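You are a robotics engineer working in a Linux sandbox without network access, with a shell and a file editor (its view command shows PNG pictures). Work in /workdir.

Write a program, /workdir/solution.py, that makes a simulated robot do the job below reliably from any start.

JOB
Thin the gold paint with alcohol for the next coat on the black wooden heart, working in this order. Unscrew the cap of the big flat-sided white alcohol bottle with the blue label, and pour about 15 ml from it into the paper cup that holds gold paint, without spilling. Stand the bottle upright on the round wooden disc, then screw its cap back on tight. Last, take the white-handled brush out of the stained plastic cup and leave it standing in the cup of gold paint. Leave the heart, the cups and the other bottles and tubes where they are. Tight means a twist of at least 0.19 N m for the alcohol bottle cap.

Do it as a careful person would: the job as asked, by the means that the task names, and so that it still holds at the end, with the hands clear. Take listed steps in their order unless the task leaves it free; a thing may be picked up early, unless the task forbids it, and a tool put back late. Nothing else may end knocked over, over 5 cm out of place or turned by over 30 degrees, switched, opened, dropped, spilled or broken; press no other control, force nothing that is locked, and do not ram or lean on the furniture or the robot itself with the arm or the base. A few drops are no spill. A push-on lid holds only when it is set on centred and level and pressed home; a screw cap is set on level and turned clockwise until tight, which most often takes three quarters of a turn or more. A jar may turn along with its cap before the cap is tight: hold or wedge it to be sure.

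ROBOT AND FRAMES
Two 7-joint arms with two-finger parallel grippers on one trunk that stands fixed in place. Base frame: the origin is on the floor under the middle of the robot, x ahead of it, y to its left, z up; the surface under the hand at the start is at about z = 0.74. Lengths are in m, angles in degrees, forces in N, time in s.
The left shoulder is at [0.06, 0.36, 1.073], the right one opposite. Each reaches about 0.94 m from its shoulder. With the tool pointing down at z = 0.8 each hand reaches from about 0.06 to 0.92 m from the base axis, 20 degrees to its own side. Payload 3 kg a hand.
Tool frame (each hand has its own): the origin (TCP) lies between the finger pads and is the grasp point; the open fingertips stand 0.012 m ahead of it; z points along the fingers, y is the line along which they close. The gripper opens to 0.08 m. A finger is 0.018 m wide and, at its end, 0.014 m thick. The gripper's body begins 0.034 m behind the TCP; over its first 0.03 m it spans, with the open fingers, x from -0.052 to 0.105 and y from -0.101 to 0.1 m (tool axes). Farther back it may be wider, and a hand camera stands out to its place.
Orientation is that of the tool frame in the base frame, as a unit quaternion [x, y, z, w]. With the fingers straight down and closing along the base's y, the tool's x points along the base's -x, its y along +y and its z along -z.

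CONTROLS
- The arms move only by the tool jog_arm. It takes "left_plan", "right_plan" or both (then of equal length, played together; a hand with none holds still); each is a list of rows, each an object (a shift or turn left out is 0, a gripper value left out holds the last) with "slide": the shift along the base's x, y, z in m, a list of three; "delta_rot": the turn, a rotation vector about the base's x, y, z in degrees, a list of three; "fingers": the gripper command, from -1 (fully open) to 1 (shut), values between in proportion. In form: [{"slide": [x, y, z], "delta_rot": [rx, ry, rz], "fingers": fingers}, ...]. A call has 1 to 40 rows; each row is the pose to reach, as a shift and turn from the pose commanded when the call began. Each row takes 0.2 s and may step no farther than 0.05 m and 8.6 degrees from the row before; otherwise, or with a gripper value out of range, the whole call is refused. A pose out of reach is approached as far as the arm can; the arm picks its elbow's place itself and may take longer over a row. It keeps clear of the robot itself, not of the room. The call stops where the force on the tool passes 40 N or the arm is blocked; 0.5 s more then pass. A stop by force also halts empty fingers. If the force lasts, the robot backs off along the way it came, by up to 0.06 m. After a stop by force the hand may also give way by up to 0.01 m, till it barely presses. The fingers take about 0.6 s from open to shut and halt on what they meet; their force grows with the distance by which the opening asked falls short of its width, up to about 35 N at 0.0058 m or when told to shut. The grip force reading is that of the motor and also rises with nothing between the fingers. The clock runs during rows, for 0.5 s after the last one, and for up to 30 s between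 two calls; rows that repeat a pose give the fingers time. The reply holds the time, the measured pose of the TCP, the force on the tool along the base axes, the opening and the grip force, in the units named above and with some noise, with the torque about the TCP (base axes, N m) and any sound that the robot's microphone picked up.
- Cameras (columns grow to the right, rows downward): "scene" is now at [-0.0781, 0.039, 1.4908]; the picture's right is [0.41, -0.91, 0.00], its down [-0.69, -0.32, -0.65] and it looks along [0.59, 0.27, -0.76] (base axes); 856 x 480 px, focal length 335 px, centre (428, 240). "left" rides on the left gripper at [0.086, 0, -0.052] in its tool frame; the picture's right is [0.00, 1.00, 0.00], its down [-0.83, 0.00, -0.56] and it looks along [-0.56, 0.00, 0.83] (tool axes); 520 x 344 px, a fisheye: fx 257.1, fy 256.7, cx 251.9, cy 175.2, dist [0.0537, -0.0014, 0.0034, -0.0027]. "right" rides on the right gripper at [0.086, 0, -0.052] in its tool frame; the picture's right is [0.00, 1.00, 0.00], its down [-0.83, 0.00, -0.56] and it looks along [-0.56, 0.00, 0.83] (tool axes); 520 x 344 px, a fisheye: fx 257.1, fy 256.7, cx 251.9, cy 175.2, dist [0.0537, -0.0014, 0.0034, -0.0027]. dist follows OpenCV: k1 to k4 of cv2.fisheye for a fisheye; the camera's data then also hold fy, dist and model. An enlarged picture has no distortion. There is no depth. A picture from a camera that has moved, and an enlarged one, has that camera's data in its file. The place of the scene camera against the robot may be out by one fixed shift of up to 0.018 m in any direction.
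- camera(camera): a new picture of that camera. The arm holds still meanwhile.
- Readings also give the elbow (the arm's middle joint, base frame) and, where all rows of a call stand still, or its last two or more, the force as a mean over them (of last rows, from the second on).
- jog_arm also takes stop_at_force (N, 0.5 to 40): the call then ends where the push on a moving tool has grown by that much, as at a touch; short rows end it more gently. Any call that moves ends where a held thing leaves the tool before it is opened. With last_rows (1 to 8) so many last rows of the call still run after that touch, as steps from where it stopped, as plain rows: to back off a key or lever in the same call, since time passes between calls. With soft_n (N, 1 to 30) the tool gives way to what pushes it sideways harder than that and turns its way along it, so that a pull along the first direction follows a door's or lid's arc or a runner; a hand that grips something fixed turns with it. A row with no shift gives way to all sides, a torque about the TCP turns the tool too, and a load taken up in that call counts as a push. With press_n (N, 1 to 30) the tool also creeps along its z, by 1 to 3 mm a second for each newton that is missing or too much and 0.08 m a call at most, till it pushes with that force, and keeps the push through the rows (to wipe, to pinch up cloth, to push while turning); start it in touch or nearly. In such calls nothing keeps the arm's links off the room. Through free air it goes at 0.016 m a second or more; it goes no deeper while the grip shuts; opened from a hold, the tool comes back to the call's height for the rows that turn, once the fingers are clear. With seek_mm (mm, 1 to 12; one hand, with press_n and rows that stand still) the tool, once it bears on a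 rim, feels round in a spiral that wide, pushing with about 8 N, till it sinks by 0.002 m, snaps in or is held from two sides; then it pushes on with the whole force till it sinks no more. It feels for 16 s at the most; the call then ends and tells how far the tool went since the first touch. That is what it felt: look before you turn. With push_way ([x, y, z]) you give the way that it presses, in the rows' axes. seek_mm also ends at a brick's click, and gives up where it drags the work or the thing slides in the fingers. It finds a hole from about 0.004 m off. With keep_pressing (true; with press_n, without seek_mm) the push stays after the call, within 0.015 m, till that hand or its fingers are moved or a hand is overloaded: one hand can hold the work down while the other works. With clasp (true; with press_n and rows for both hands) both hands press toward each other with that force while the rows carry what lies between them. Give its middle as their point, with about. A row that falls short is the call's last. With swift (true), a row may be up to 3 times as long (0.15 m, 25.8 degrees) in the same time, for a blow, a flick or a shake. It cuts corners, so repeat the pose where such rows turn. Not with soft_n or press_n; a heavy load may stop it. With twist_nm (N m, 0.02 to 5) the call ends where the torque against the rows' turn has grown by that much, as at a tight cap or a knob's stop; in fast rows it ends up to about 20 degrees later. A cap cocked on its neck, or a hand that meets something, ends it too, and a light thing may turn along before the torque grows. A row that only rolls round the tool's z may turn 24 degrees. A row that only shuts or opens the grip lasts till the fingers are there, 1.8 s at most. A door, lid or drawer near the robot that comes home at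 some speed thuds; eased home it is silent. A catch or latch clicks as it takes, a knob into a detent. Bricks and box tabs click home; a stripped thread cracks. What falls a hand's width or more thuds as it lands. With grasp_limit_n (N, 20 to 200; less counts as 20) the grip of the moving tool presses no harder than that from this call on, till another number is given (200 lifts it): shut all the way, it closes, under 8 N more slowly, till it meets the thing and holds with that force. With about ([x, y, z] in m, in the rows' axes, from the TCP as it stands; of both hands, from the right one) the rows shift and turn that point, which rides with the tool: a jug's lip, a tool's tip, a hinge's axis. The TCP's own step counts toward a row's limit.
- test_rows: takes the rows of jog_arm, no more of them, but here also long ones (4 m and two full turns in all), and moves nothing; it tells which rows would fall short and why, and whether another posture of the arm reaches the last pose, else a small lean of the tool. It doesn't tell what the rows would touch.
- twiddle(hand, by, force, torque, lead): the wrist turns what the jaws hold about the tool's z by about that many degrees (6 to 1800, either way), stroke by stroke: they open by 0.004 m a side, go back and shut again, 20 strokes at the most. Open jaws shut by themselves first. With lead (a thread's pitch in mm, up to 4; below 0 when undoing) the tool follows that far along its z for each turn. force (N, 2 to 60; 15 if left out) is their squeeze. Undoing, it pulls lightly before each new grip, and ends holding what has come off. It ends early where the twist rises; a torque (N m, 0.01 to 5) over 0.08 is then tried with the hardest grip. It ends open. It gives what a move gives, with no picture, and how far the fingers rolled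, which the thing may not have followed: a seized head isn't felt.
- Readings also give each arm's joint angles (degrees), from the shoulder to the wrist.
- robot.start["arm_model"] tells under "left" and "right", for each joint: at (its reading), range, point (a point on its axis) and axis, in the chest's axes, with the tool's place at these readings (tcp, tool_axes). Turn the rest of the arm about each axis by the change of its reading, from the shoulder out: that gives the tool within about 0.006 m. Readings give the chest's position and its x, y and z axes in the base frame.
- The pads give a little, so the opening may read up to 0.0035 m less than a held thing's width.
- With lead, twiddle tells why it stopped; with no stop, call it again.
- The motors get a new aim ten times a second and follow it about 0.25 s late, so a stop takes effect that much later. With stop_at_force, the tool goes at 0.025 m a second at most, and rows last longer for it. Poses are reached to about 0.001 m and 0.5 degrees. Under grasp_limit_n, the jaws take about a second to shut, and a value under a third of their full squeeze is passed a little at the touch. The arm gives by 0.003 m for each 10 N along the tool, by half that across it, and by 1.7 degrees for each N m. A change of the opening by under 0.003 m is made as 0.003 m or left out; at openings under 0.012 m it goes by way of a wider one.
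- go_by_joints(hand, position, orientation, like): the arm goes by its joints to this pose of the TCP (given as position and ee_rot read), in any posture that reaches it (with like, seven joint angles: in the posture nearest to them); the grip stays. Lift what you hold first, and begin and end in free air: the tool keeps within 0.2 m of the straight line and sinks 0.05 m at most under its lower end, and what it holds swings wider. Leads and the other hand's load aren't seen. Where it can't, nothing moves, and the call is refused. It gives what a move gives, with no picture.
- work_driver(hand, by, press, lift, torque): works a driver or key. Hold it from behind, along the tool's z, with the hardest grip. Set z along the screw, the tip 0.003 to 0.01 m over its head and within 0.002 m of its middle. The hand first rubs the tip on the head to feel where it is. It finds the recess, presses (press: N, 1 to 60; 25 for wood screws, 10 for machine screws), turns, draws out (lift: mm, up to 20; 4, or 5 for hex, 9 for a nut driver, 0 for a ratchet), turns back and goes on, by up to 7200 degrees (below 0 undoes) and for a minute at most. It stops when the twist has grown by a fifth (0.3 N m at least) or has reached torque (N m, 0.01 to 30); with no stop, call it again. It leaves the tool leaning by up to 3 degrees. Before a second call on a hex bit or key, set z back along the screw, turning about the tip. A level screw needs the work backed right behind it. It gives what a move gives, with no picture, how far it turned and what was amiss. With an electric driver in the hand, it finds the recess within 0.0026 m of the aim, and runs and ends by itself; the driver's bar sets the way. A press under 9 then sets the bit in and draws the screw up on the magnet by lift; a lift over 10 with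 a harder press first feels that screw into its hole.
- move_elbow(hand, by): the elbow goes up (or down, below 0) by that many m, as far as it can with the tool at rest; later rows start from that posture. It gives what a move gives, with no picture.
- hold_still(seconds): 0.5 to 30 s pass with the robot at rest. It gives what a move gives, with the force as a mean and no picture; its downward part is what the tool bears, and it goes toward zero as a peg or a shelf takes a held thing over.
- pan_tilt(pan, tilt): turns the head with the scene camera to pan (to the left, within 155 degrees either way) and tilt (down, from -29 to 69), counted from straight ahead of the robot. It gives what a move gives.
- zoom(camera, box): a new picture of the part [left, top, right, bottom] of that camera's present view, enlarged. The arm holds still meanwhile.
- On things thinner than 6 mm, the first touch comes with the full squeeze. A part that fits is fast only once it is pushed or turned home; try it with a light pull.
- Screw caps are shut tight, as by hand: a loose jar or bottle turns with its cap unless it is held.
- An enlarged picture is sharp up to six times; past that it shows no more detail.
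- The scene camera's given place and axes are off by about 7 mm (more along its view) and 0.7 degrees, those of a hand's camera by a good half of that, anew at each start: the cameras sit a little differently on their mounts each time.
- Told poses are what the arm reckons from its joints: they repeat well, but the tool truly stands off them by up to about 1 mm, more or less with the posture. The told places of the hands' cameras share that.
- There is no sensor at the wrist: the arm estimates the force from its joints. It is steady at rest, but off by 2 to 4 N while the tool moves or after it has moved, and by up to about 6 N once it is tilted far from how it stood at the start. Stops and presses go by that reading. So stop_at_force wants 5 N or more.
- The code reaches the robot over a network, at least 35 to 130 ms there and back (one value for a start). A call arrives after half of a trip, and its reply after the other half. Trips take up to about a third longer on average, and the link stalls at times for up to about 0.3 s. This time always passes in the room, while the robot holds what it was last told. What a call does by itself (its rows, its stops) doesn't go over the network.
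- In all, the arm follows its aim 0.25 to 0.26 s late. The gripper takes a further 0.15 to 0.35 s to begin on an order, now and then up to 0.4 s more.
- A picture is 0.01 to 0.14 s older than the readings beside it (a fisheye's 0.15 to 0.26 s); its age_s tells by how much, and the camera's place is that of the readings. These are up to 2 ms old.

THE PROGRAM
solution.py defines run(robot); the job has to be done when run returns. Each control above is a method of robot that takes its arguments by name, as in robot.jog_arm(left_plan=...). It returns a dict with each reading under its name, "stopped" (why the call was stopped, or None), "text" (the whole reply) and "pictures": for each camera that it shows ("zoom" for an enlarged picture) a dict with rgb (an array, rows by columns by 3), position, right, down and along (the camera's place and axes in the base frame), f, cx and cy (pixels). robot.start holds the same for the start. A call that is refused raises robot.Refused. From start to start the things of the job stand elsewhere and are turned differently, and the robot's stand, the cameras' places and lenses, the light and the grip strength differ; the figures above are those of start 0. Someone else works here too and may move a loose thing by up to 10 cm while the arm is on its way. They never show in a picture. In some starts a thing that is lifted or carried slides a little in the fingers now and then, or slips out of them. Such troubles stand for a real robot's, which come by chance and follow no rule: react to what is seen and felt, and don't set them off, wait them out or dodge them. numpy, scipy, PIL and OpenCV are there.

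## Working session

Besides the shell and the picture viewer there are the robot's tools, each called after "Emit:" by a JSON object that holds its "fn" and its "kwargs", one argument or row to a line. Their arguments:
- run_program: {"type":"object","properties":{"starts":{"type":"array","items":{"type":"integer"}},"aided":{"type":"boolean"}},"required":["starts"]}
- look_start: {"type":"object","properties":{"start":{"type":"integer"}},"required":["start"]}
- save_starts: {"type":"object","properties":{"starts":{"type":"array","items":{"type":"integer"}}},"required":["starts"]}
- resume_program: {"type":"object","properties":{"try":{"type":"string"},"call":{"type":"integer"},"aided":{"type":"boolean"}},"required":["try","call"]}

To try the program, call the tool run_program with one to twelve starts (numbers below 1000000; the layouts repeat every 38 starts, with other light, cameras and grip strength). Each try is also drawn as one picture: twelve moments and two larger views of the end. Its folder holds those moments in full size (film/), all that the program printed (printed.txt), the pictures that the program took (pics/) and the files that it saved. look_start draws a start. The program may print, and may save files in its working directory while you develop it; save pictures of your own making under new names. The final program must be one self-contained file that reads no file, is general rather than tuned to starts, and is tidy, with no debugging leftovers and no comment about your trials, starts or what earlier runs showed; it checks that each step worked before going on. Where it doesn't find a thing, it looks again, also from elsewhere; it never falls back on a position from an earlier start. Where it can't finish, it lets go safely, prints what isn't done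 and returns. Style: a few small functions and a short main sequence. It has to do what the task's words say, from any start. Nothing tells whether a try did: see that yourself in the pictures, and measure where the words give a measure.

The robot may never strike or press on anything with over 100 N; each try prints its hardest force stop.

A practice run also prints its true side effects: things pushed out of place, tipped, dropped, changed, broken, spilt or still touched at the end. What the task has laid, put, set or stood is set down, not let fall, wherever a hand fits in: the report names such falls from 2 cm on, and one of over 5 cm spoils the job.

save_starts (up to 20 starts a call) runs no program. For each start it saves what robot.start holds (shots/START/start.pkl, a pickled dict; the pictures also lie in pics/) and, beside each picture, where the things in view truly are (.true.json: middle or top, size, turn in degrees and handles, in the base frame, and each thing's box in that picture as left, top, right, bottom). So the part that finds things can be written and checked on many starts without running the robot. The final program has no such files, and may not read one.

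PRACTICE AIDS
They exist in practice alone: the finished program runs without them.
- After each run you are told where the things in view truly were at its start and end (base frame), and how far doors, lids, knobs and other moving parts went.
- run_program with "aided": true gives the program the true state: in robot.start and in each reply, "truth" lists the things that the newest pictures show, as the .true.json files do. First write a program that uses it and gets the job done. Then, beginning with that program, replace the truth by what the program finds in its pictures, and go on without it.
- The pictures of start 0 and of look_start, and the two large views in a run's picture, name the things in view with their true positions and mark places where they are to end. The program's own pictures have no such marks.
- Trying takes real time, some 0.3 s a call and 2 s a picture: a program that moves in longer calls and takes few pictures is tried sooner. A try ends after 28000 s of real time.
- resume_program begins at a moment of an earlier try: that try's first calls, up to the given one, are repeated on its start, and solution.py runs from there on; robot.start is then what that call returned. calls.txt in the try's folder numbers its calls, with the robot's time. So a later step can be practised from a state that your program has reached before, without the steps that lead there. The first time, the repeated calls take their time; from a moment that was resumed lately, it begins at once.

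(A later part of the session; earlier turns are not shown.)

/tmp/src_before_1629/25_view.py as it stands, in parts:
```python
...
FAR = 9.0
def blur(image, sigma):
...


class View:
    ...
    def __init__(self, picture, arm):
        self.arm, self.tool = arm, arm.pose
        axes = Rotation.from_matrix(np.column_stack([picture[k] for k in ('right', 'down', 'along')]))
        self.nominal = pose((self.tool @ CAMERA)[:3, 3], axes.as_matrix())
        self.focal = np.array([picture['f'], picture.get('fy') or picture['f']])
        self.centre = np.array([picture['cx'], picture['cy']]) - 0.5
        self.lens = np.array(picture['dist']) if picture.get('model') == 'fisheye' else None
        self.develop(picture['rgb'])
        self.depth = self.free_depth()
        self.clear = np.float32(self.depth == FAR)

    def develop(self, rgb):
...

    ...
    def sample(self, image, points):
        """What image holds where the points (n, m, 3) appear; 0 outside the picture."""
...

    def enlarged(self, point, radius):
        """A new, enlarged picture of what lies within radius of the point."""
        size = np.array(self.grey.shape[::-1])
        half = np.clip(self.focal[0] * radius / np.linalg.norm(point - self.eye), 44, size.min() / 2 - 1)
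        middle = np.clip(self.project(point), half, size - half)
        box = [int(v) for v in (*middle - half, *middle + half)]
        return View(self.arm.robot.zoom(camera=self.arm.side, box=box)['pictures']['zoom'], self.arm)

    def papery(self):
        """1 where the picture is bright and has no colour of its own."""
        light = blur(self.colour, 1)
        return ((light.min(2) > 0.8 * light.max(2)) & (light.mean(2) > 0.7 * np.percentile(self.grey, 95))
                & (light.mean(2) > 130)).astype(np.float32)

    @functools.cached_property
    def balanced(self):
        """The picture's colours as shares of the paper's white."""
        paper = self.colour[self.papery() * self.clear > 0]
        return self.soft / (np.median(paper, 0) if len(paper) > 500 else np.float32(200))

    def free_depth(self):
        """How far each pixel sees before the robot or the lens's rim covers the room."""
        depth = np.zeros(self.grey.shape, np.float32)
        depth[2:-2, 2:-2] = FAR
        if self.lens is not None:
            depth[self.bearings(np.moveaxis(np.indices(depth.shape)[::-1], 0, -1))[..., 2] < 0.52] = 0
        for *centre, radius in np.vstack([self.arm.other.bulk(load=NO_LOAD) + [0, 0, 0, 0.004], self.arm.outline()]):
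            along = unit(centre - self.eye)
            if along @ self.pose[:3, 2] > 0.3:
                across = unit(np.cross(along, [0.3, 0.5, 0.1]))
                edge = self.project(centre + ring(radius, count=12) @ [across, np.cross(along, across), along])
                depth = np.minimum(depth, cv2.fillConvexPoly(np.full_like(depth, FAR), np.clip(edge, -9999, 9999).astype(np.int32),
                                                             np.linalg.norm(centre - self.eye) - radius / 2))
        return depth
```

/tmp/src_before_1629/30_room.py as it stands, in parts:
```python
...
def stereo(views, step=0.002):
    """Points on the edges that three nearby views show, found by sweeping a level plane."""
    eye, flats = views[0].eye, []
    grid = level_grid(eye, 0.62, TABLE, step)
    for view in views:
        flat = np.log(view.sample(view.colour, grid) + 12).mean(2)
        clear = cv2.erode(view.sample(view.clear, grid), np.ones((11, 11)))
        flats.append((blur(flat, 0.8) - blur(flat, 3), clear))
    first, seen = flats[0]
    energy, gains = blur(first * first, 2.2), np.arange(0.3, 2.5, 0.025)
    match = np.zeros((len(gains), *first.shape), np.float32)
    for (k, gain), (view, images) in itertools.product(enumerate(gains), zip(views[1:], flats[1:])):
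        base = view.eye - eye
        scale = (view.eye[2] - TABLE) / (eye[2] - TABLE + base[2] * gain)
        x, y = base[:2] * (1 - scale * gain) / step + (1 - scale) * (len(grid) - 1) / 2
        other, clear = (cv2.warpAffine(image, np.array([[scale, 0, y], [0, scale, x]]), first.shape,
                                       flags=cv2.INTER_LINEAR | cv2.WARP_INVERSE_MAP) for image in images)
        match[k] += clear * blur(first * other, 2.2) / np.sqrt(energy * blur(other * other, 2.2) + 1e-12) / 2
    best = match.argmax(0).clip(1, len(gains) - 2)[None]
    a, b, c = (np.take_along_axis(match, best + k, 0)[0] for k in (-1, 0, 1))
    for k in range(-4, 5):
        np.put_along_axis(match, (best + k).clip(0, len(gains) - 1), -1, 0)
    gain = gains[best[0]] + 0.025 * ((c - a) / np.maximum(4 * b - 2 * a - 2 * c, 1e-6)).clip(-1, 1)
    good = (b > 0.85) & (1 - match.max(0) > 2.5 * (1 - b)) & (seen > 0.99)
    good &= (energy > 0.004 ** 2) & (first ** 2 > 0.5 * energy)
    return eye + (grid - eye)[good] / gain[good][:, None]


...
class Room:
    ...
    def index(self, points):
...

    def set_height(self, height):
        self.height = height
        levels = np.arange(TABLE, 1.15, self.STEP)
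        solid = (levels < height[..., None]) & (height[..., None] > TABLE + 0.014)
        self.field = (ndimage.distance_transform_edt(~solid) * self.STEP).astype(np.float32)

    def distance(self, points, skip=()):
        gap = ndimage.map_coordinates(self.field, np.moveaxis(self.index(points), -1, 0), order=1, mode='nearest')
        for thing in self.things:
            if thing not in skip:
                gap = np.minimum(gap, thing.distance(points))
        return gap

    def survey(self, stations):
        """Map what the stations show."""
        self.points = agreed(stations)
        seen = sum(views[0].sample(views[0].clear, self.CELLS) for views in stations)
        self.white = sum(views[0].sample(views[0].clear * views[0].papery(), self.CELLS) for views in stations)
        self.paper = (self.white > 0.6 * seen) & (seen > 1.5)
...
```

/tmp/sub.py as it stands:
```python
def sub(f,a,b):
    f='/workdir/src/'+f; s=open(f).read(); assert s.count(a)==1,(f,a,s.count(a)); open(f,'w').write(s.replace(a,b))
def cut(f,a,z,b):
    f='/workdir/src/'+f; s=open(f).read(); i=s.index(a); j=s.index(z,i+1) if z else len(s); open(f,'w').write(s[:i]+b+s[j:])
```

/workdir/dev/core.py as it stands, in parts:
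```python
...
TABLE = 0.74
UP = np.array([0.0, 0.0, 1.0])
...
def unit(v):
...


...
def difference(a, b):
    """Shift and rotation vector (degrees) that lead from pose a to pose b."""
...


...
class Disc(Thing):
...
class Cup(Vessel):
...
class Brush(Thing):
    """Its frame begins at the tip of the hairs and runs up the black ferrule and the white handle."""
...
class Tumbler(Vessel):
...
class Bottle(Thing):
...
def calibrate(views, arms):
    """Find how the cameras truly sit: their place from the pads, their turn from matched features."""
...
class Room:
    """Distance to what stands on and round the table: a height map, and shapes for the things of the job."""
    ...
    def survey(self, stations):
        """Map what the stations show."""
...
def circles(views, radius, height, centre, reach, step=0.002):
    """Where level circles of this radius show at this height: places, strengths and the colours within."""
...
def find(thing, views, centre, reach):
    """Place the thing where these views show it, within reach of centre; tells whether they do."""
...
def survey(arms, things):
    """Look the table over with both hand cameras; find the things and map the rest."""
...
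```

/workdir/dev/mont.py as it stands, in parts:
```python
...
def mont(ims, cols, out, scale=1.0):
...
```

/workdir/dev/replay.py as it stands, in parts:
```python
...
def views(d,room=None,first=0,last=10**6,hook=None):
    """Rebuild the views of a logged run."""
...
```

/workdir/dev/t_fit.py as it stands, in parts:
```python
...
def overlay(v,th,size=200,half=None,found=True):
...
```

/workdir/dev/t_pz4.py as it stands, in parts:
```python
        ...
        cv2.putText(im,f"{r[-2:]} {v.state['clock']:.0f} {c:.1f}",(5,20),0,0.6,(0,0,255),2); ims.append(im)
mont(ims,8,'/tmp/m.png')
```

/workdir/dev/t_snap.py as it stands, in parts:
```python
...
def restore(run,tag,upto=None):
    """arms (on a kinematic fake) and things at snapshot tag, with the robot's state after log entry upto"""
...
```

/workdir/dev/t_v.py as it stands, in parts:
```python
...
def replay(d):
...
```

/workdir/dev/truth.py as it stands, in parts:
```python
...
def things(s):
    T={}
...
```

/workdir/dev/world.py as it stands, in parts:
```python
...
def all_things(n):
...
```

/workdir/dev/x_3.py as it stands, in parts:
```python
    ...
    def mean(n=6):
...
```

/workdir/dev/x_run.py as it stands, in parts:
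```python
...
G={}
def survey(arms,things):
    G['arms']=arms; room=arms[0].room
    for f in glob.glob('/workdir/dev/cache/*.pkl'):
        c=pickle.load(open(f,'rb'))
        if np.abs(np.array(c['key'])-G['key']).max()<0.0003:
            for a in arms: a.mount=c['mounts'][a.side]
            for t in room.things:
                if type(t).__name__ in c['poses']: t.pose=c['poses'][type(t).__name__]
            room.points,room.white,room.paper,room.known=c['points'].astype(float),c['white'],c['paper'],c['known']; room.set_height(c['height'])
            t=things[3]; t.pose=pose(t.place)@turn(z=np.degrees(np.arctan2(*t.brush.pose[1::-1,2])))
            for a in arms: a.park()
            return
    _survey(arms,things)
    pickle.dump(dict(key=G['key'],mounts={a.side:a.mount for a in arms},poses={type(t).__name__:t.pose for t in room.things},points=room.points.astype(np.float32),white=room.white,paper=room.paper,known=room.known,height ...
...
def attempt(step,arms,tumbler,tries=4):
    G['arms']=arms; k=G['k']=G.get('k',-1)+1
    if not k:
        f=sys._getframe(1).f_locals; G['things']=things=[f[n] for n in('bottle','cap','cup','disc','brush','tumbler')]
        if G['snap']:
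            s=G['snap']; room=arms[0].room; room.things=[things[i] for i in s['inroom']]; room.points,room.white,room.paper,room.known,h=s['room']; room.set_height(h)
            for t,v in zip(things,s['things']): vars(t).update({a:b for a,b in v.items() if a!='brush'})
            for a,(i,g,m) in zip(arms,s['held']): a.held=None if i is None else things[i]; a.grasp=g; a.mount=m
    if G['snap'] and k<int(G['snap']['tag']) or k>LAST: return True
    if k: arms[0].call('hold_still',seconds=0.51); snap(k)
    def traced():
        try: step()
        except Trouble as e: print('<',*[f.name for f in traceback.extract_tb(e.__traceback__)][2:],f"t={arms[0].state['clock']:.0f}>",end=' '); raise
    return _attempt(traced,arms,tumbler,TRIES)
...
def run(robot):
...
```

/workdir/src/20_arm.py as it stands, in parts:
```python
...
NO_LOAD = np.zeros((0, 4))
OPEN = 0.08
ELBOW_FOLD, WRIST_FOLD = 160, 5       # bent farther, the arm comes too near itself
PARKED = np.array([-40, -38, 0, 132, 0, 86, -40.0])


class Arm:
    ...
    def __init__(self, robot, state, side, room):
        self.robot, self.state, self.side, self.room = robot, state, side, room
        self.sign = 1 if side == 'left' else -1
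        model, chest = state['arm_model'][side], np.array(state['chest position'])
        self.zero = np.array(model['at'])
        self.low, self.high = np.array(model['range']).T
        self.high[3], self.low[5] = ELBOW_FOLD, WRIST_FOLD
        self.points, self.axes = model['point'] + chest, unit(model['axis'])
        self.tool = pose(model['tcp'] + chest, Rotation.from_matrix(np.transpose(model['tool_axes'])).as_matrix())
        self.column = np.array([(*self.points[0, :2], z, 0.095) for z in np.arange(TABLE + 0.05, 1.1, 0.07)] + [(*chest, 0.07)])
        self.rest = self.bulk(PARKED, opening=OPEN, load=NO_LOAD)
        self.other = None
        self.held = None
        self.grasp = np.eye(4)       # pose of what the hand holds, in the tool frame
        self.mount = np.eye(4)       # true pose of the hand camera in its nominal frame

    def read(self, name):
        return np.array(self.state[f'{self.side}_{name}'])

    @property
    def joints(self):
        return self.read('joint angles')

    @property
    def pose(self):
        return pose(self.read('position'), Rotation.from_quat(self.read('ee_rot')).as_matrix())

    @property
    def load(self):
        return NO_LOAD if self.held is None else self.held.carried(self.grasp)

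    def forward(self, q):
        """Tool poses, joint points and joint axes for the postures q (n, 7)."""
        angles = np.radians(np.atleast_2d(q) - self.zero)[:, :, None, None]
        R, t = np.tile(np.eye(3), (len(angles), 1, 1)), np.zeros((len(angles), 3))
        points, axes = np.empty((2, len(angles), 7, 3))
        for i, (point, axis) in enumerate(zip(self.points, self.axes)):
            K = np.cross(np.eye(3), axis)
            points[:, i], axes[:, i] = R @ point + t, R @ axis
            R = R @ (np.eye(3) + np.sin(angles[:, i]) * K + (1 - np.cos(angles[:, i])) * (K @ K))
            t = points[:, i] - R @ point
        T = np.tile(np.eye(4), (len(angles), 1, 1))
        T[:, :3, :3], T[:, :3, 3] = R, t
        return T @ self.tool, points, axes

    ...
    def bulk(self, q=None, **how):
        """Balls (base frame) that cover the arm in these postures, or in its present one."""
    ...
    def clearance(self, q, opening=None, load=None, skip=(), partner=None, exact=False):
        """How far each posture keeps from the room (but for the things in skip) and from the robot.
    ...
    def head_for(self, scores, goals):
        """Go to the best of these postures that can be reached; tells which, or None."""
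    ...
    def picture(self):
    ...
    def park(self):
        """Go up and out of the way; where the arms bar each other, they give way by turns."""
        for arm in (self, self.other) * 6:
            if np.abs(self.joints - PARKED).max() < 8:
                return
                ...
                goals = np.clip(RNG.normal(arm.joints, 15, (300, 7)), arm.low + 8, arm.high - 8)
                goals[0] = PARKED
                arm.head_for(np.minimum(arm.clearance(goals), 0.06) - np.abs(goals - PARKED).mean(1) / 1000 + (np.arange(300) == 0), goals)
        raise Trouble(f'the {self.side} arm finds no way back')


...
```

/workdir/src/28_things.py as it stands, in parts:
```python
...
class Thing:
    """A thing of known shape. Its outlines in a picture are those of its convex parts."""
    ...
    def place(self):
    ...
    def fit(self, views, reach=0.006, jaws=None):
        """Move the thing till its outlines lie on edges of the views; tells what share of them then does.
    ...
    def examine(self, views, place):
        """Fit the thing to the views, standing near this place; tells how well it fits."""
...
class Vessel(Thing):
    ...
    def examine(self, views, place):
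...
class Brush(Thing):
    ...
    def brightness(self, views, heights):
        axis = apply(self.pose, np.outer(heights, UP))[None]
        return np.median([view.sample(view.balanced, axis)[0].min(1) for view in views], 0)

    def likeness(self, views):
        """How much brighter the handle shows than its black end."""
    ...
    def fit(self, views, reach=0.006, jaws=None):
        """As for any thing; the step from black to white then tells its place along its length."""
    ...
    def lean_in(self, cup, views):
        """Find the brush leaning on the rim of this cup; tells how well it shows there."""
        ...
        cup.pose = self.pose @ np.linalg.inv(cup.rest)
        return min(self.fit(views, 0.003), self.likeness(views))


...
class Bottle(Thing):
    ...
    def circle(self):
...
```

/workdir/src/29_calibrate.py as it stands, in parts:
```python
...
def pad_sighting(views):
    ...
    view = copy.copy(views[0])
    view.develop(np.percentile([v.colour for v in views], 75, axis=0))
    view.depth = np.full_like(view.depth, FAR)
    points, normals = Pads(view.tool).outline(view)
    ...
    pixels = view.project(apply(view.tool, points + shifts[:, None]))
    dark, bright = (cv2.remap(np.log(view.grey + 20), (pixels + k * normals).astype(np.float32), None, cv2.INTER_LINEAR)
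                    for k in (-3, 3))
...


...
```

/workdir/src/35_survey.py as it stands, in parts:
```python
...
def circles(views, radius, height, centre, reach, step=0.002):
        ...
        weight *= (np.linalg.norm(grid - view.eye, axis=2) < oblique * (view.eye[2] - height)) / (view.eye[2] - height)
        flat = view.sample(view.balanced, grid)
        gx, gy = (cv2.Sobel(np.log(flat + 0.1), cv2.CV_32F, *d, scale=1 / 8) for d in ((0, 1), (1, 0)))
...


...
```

```bash
cd /workdir; cat > /tmp/e10.py <<'EOF'
import sys; sys.path.insert(0,'/tmp')
from sub import *
sub('20_arm.py','PARKED = np.array([-40, -38, 0, 132, 0, 86, -40.0])\n','')
sub('20_arm.py','        self.rest = self.bulk(PARKED, opening=OPEN, load=NO_LOAD)\n','')
sub('20_arm.py','''    def forward(self, q):''','''    @property
    def parked(self):
        """The posture in which it waits: high up, and as far out to its side as there is room."""
        out = 40.0 if self.room.sides[self.side] > 0.72 else 18.0
        return np.array([-out, -38, 0, 132, 0, 86, -out])

    @property
    def rest(self):
        return self.bulk(self.parked, opening=OPEN, load=NO_LOAD)

    def forward(self, q):''')
sub('20_arm.py','np.abs(self.joints - PARKED).max() < 8','np.abs(self.joints - self.parked).max() < 8')
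sub('20_arm.py','''                goals[0] = PARKED
                arm.head_for(np.minimum(arm.clearance(goals), 0.06) - np.abs(goals - PARKED).mean(1) / 1000 + (np.arange(300) == 0), goals)
''','''                goals[0] = arm.parked
                merits = np.minimum(arm.clearance(goals), 0.06) - np.abs(goals - goals[0]).mean(1) / 1000
                arm.head_for(merits + (np.arange(300) == 0), goals)
''')
cut('30_room.py','    def set_height','    def survey','''    def set_height(self, height):
        """Take this height map. Bare walls don't show in it, so the arms keep to the robot's width or near the job."""
        self.height = height
        levels = np.arange(TABLE, 1.15, self.STEP, dtype=np.float32)
        across = self.STEP * np.array([cv2.distanceTransform(np.uint8(height <= max(level, TABLE + 0.014)), cv2.DIST_L2, 0) for level in levels])
        self.field = np.dstack([np.hypot(across[:k + 1], level - levels[:k + 1, None, None]).min(0) for k, level in enumerate(levels)])
        self.sides = {side: np.clip(max((sign * thing.place[1] + 0.7 for thing in self.things), default=0), 0.62, 0.85)
                      for side, sign in (('left', 1), ('right', -1))}

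    def distance(self, points, skip=()):
        gap = ndimage.map_coordinates(self.field, np.moveaxis(self.index(points), -1, 0), order=1, mode='nearest')
        gap = np.minimum(gap, np.minimum(self.sides['left'] - points[..., 1], self.sides['right'] + points[..., 1]))
        for thing in self.things:
            if thing not in skip:
                gap = np.minimum(gap, thing.distance(points))
        return gap

''')
cut('25_view.py','        self.develop(picture','    @property\n    def pose','''        self.rgb = np.ascontiguousarray(picture['rgb'], np.uint8)
        self.depth = self.free_depth()

    @property
    def colour(self):
        return np.float32(self.rgb)

    @property
    def grey(self):
        return self.colour.mean(2)

    @property
    def clear(self):
        return np.float32(self.depth == FAR)

    @functools.cached_property
    def soft(self):
        return blur(self.colour, 0.7 if self.lens is not None else 1.0)

''')
sub('25_view.py','size = np.array(self.grey.shape[::-1])','size = np.array(self.depth.shape[::-1])')
cut('25_view.py','    @functools.cached_property\n    def balanced','    def free_depth','''    @functools.cached_property
    def white(self):
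        paper = self.colour[self.papery() * self.clear > 0]
        return np.median(paper, 0) if len(paper) > 500 else np.float32(200)

    def shades(self, points):
        """The colours at these points (n, m, 3), as shares of the paper's white."""
        return self.sample(self.soft, points) / self.white

''')
sub('25_view.py','depth = np.zeros(self.grey.shape, np.float32)','depth = np.zeros(self.rgb.shape[:2], np.float32)')
sub('28_things.py','view.sample(view.balanced, axis)[0].min(1)','view.shades(axis)[0].min(1)')
sub('35_survey.py','flat = view.sample(view.balanced, grid)','flat = view.shades(grid)')
sub('29_calibrate.py','''    view.develop(np.percentile([v.colour for v in views], 75, axis=0))
''','''    view.rgb = np.percentile([v.rgb for v in views], 75, axis=0)
    view.soft = blur(view.colour, 0.7)
''')
sub('29_calibrate.py','''    dark, bright = (cv2.remap(np.log(view.grey + 20), (pixels''','''    dark, bright = (cv2.remap(np.log(view.grey + 20), (pixels''')
s=open('/workdir/dev/x_run.py').read()
s=s.replace("room.known,h=s['room']; room.set_height(h)\n","room.known,h=s['room']\n").replace("            for a,(i,g,m) in zip(arms,s['held'])","            room.set_height(h)\n            for a,(i,g,m) in zip(arms,s['held'])")
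open('/workdir/dev/x_run.py','w').write(s)
s=open('/workdir/dev/t_snap.py').read()
s=s.replace("room.known,h=s['room']; room.set_height(h)\n","room.known,h=s['room']\n").replace("    for a,(i,g,m) in zip(arms,s['held'])","    room.set_height(h)\n    for a,(i,g,m) in zip(arms,s['held'])")
open('/workdir/dev/t_snap.py','w').write(s)
EOF
python3 /tmp/e10.py; dev/build.sh dev/x_run.py; grep -n "PARKED\|balanced\|develop" src/*.py; grep -n "def views" -A22 dev/*.py | head -50
```

```text
1865 solution.py
dev/replay.py:6:def views(d,room=None,first=0,last=10**6,hook=None):
dev/replay.py-7-    """Rebuild the views of a logged run."""
dev/replay.py-8-    n=int(d.rstrip('/').split('start')[-1]); log=[json.loads(l) for l in open(d+'/log.jsonl')]
dev/replay.py-9-    state={k:v for k,v in truth.start(n%38).items() if k!='pictures'}; state.update(log[0]['r'])
dev/replay.py-10-    L,R=[core.Arm(None,state,s,room) for s in('left','right')]; L.other,R.other=R,L
dev/replay.py-11-    files=[f for f in sorted(glob.glob(d+'/pics/*.png'),key=lambda f:int(f.split('/')[-1].split('_')[0])) if int(f.split('/')[-1].split('_')[0])>0]
dev/replay.py-12-    out=[]; k=0; files=files[-sum(e['name'] in('camera','zoom') and 'refused' not in e['r'] for e in log):]
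dev/replay.py-13-    for e in log[1:]:
dev/replay.py-14-        state.update(e['r'])
dev/replay.py-15-        if e['name'] in('camera','zoom') and 'refused' not in e['r']:
dev/replay.py-16-            f=files[k]; k+=1; c=e['args']['camera']
dev/replay.py-17-            if c=='scene' or not first<=k-1<=last: continue
dev/replay.py-18-            v=core.View(pic(f),L if c=='left' else R); v.file=f; v.state=dict(state); out.append(v)
dev/replay.py-19-    return out,(L,R)
dev/replay.py-20-def show(v): return v.colour[...,::-1].astype(np.uint8)
```

```bash
cd /workdir; cat > dev/t_mem.py <<'EOF'
from world import *
import resource,time
m=lambda s:print(f'[{s}',resource.getrusage(0).ru_maxrss//1024,'MB',round(time.process_time()),'s]',end=' ',flush=True)
for d in sys.argv[1:]:
    n=int(d.split('start')[-1]); room=Room(); m('room'); V,arms=views('/workdir/runs/'+d,room,last=55); m('views')
    V=[v for i,v in enumerate(V) if i not in(0,28)]; st=[V[i:i+3] for i in range(0,54,3)]
    calibrate([s[0] for s in st],arms[::-1]); m('cal')
    T=all_things(n); brush=Brush(); things=dict(bottle=Bottle(),cup=Cup(),disc=Disc(),tumbler=Tumbler()); things['tumbler'].brush=brush
    for k,t in things.items(): print(k,find(t,[v for s in st for v in s[:2]],np.array([0.62,0,0]),0.64),((t.place-T[k].place)*1000).round(1)[:2],end=' ')
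    print('brush',((brush.top-T['brush'].top)*1000).round(1),end=' '); m('find'); room.things=[*things.values(),brush]; room.survey(st); m('map'); print(room.sides)
EOF
export OMP_NUM_THREADS=1; (/tmp/py t_mem.py 033_start112 > /tmp/a.txt 2>&1 &) ; /tmp/py t_mem.py 033_start103; sleep 8; cat /tmp/a.txt
```

```text
[room 190 MB 2 s] [views 235 MB 3 s] [cal 379 MB 8 s] bottle True [0.6 0.7] cup True [ 0.8 -0.1] disc True [-0.3  0.6] tumbler True [0.5 0.6] brush [ 3.7 -0.8 -6. ] [find 434 MB 26 s] [map 649 MB 61 s] {'left': np.float64(0.85), 'right': np.float64(0.8293779458659516)}
[room 190 MB 2 s] [views 239 MB 3 s] [cal 383 MB 8 s] bottle True [-0.1  0. ] cup True [0.3 0.9] disc True [0.1 0.8] tumbler True [-0.2  0. ] brush [-1.2  0.  -0.7] [find 437 MB 27 s] [map 652 MB 61 s] {'left': np.float64(0.62), 'right': np.float64(0.85)}
```

```bash
cd /workdir; for n in 112 88 103 77; do cp runs/033_start$n/survey.pkl dev/cache/$n.pkl; done; cat > /tmp/e11.py <<'EOF'
import sys; sys.path.insert(0,'/tmp')
from sub import *
sub('30_room.py','best = match.argmax(0).clip','best = (match == match.max(0)).argmax(0).clip')
sub('28_things.py','''        return min(self.fit(views, 0.003), self.likeness(views))
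''','''        share = super().fit(views, 0.003)
        self.pose = self.pose @ pose(UP * ((cup.pose @ cup.rest)[2, 3] - self.place[2]) / self.pose[2, 2])
        return min(share, self.likeness(views))
''')
EOF
python3 /tmp/e11.py; dev/build.sh dev/x_run.py; cat > dev/t_b.py <<'EOF'
from t_snap import *
ims=[]
for run,t0,t1 in(('033_start112',1068,1215),('033_start103',1220,1245),('033_start88',1206,1235),('033_start77',1046,1075)):
    arms,things=restore(run,5); V,_=replay(run); tum=things[5]; T=all_things(int(run.split('start')[1]))['brush']
    for i,v in enumerate(V):
        if t0<v.state['clock']<t1 and 'zoom' in v.file:
            t=copy.deepcopy(tum); views=[V[i-1],v]; p=t.pose
            c=circles(views,t.circle[0],t.circle[1]+TABLE,t.place,0.04)
            ok=find(t,views,t.place,0.012)
            t2=copy.deepcopy(tum); s1=Thing.examine(t2,views,tum.place); s2=t2.brush.lean_in(t2,views)
            print(run,v.file[-12:],ok,np.round(c[1][:2],2),'slope',round(np.degrees(np.arcsin(unit(v.eye-tum.top)[2]))),round(s1,2),round(s2,2),round(t2.brush.likeness(views),2),difference(p,t2.pose)[1][2].round(),np.round((t2.brush.top-T.top)*1000))
            ims.append(overlay(v,t2.brush,250,half=200))
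mont(ims[:12],6,'/tmp/m.png')
EOF
/tmp/py t_b.py
```

```text
1867 solution.py
033_start112 738_zoom.png False [0.58 0.23] slope 48 0.58 0.18 0.59 100.0 [68. 74. -3.]
033_start112 761_zoom.png False [0.59 0.22] slope 48 0.57 0.19 0.58 100.0 [67. 73. -1.]
033_start112 781_zoom.png False [0.6  0.22] slope 48 0.59 0.18 0.59 100.0 [69. 74. -3.]
033_start112 802_zoom.png False [0.58 0.22] slope 48 0.62 0.21 0.52 164.0 [ 23. 128.  -1.]
033_start112 828_zoom.png True [0.56 0.17] slope 59 0.6 0.47 0.47 4.0 [ 2. -1. -1.]
033_start103 740_zoom.png True [0.54 0.22] slope 40 0.55 0.44 0.44 8.0 [-6. -2. -2.]
033_start88 733_zoom.png True [0.52 0.19] slope 53 0.45 0.63 0.93 0.0 [ 1.  0. -0.]
033_start77 666_zoom.png True [0.55 0.18] slope 52 0.49 0.67 0.84 0.0 [1. 0. 1.]
```

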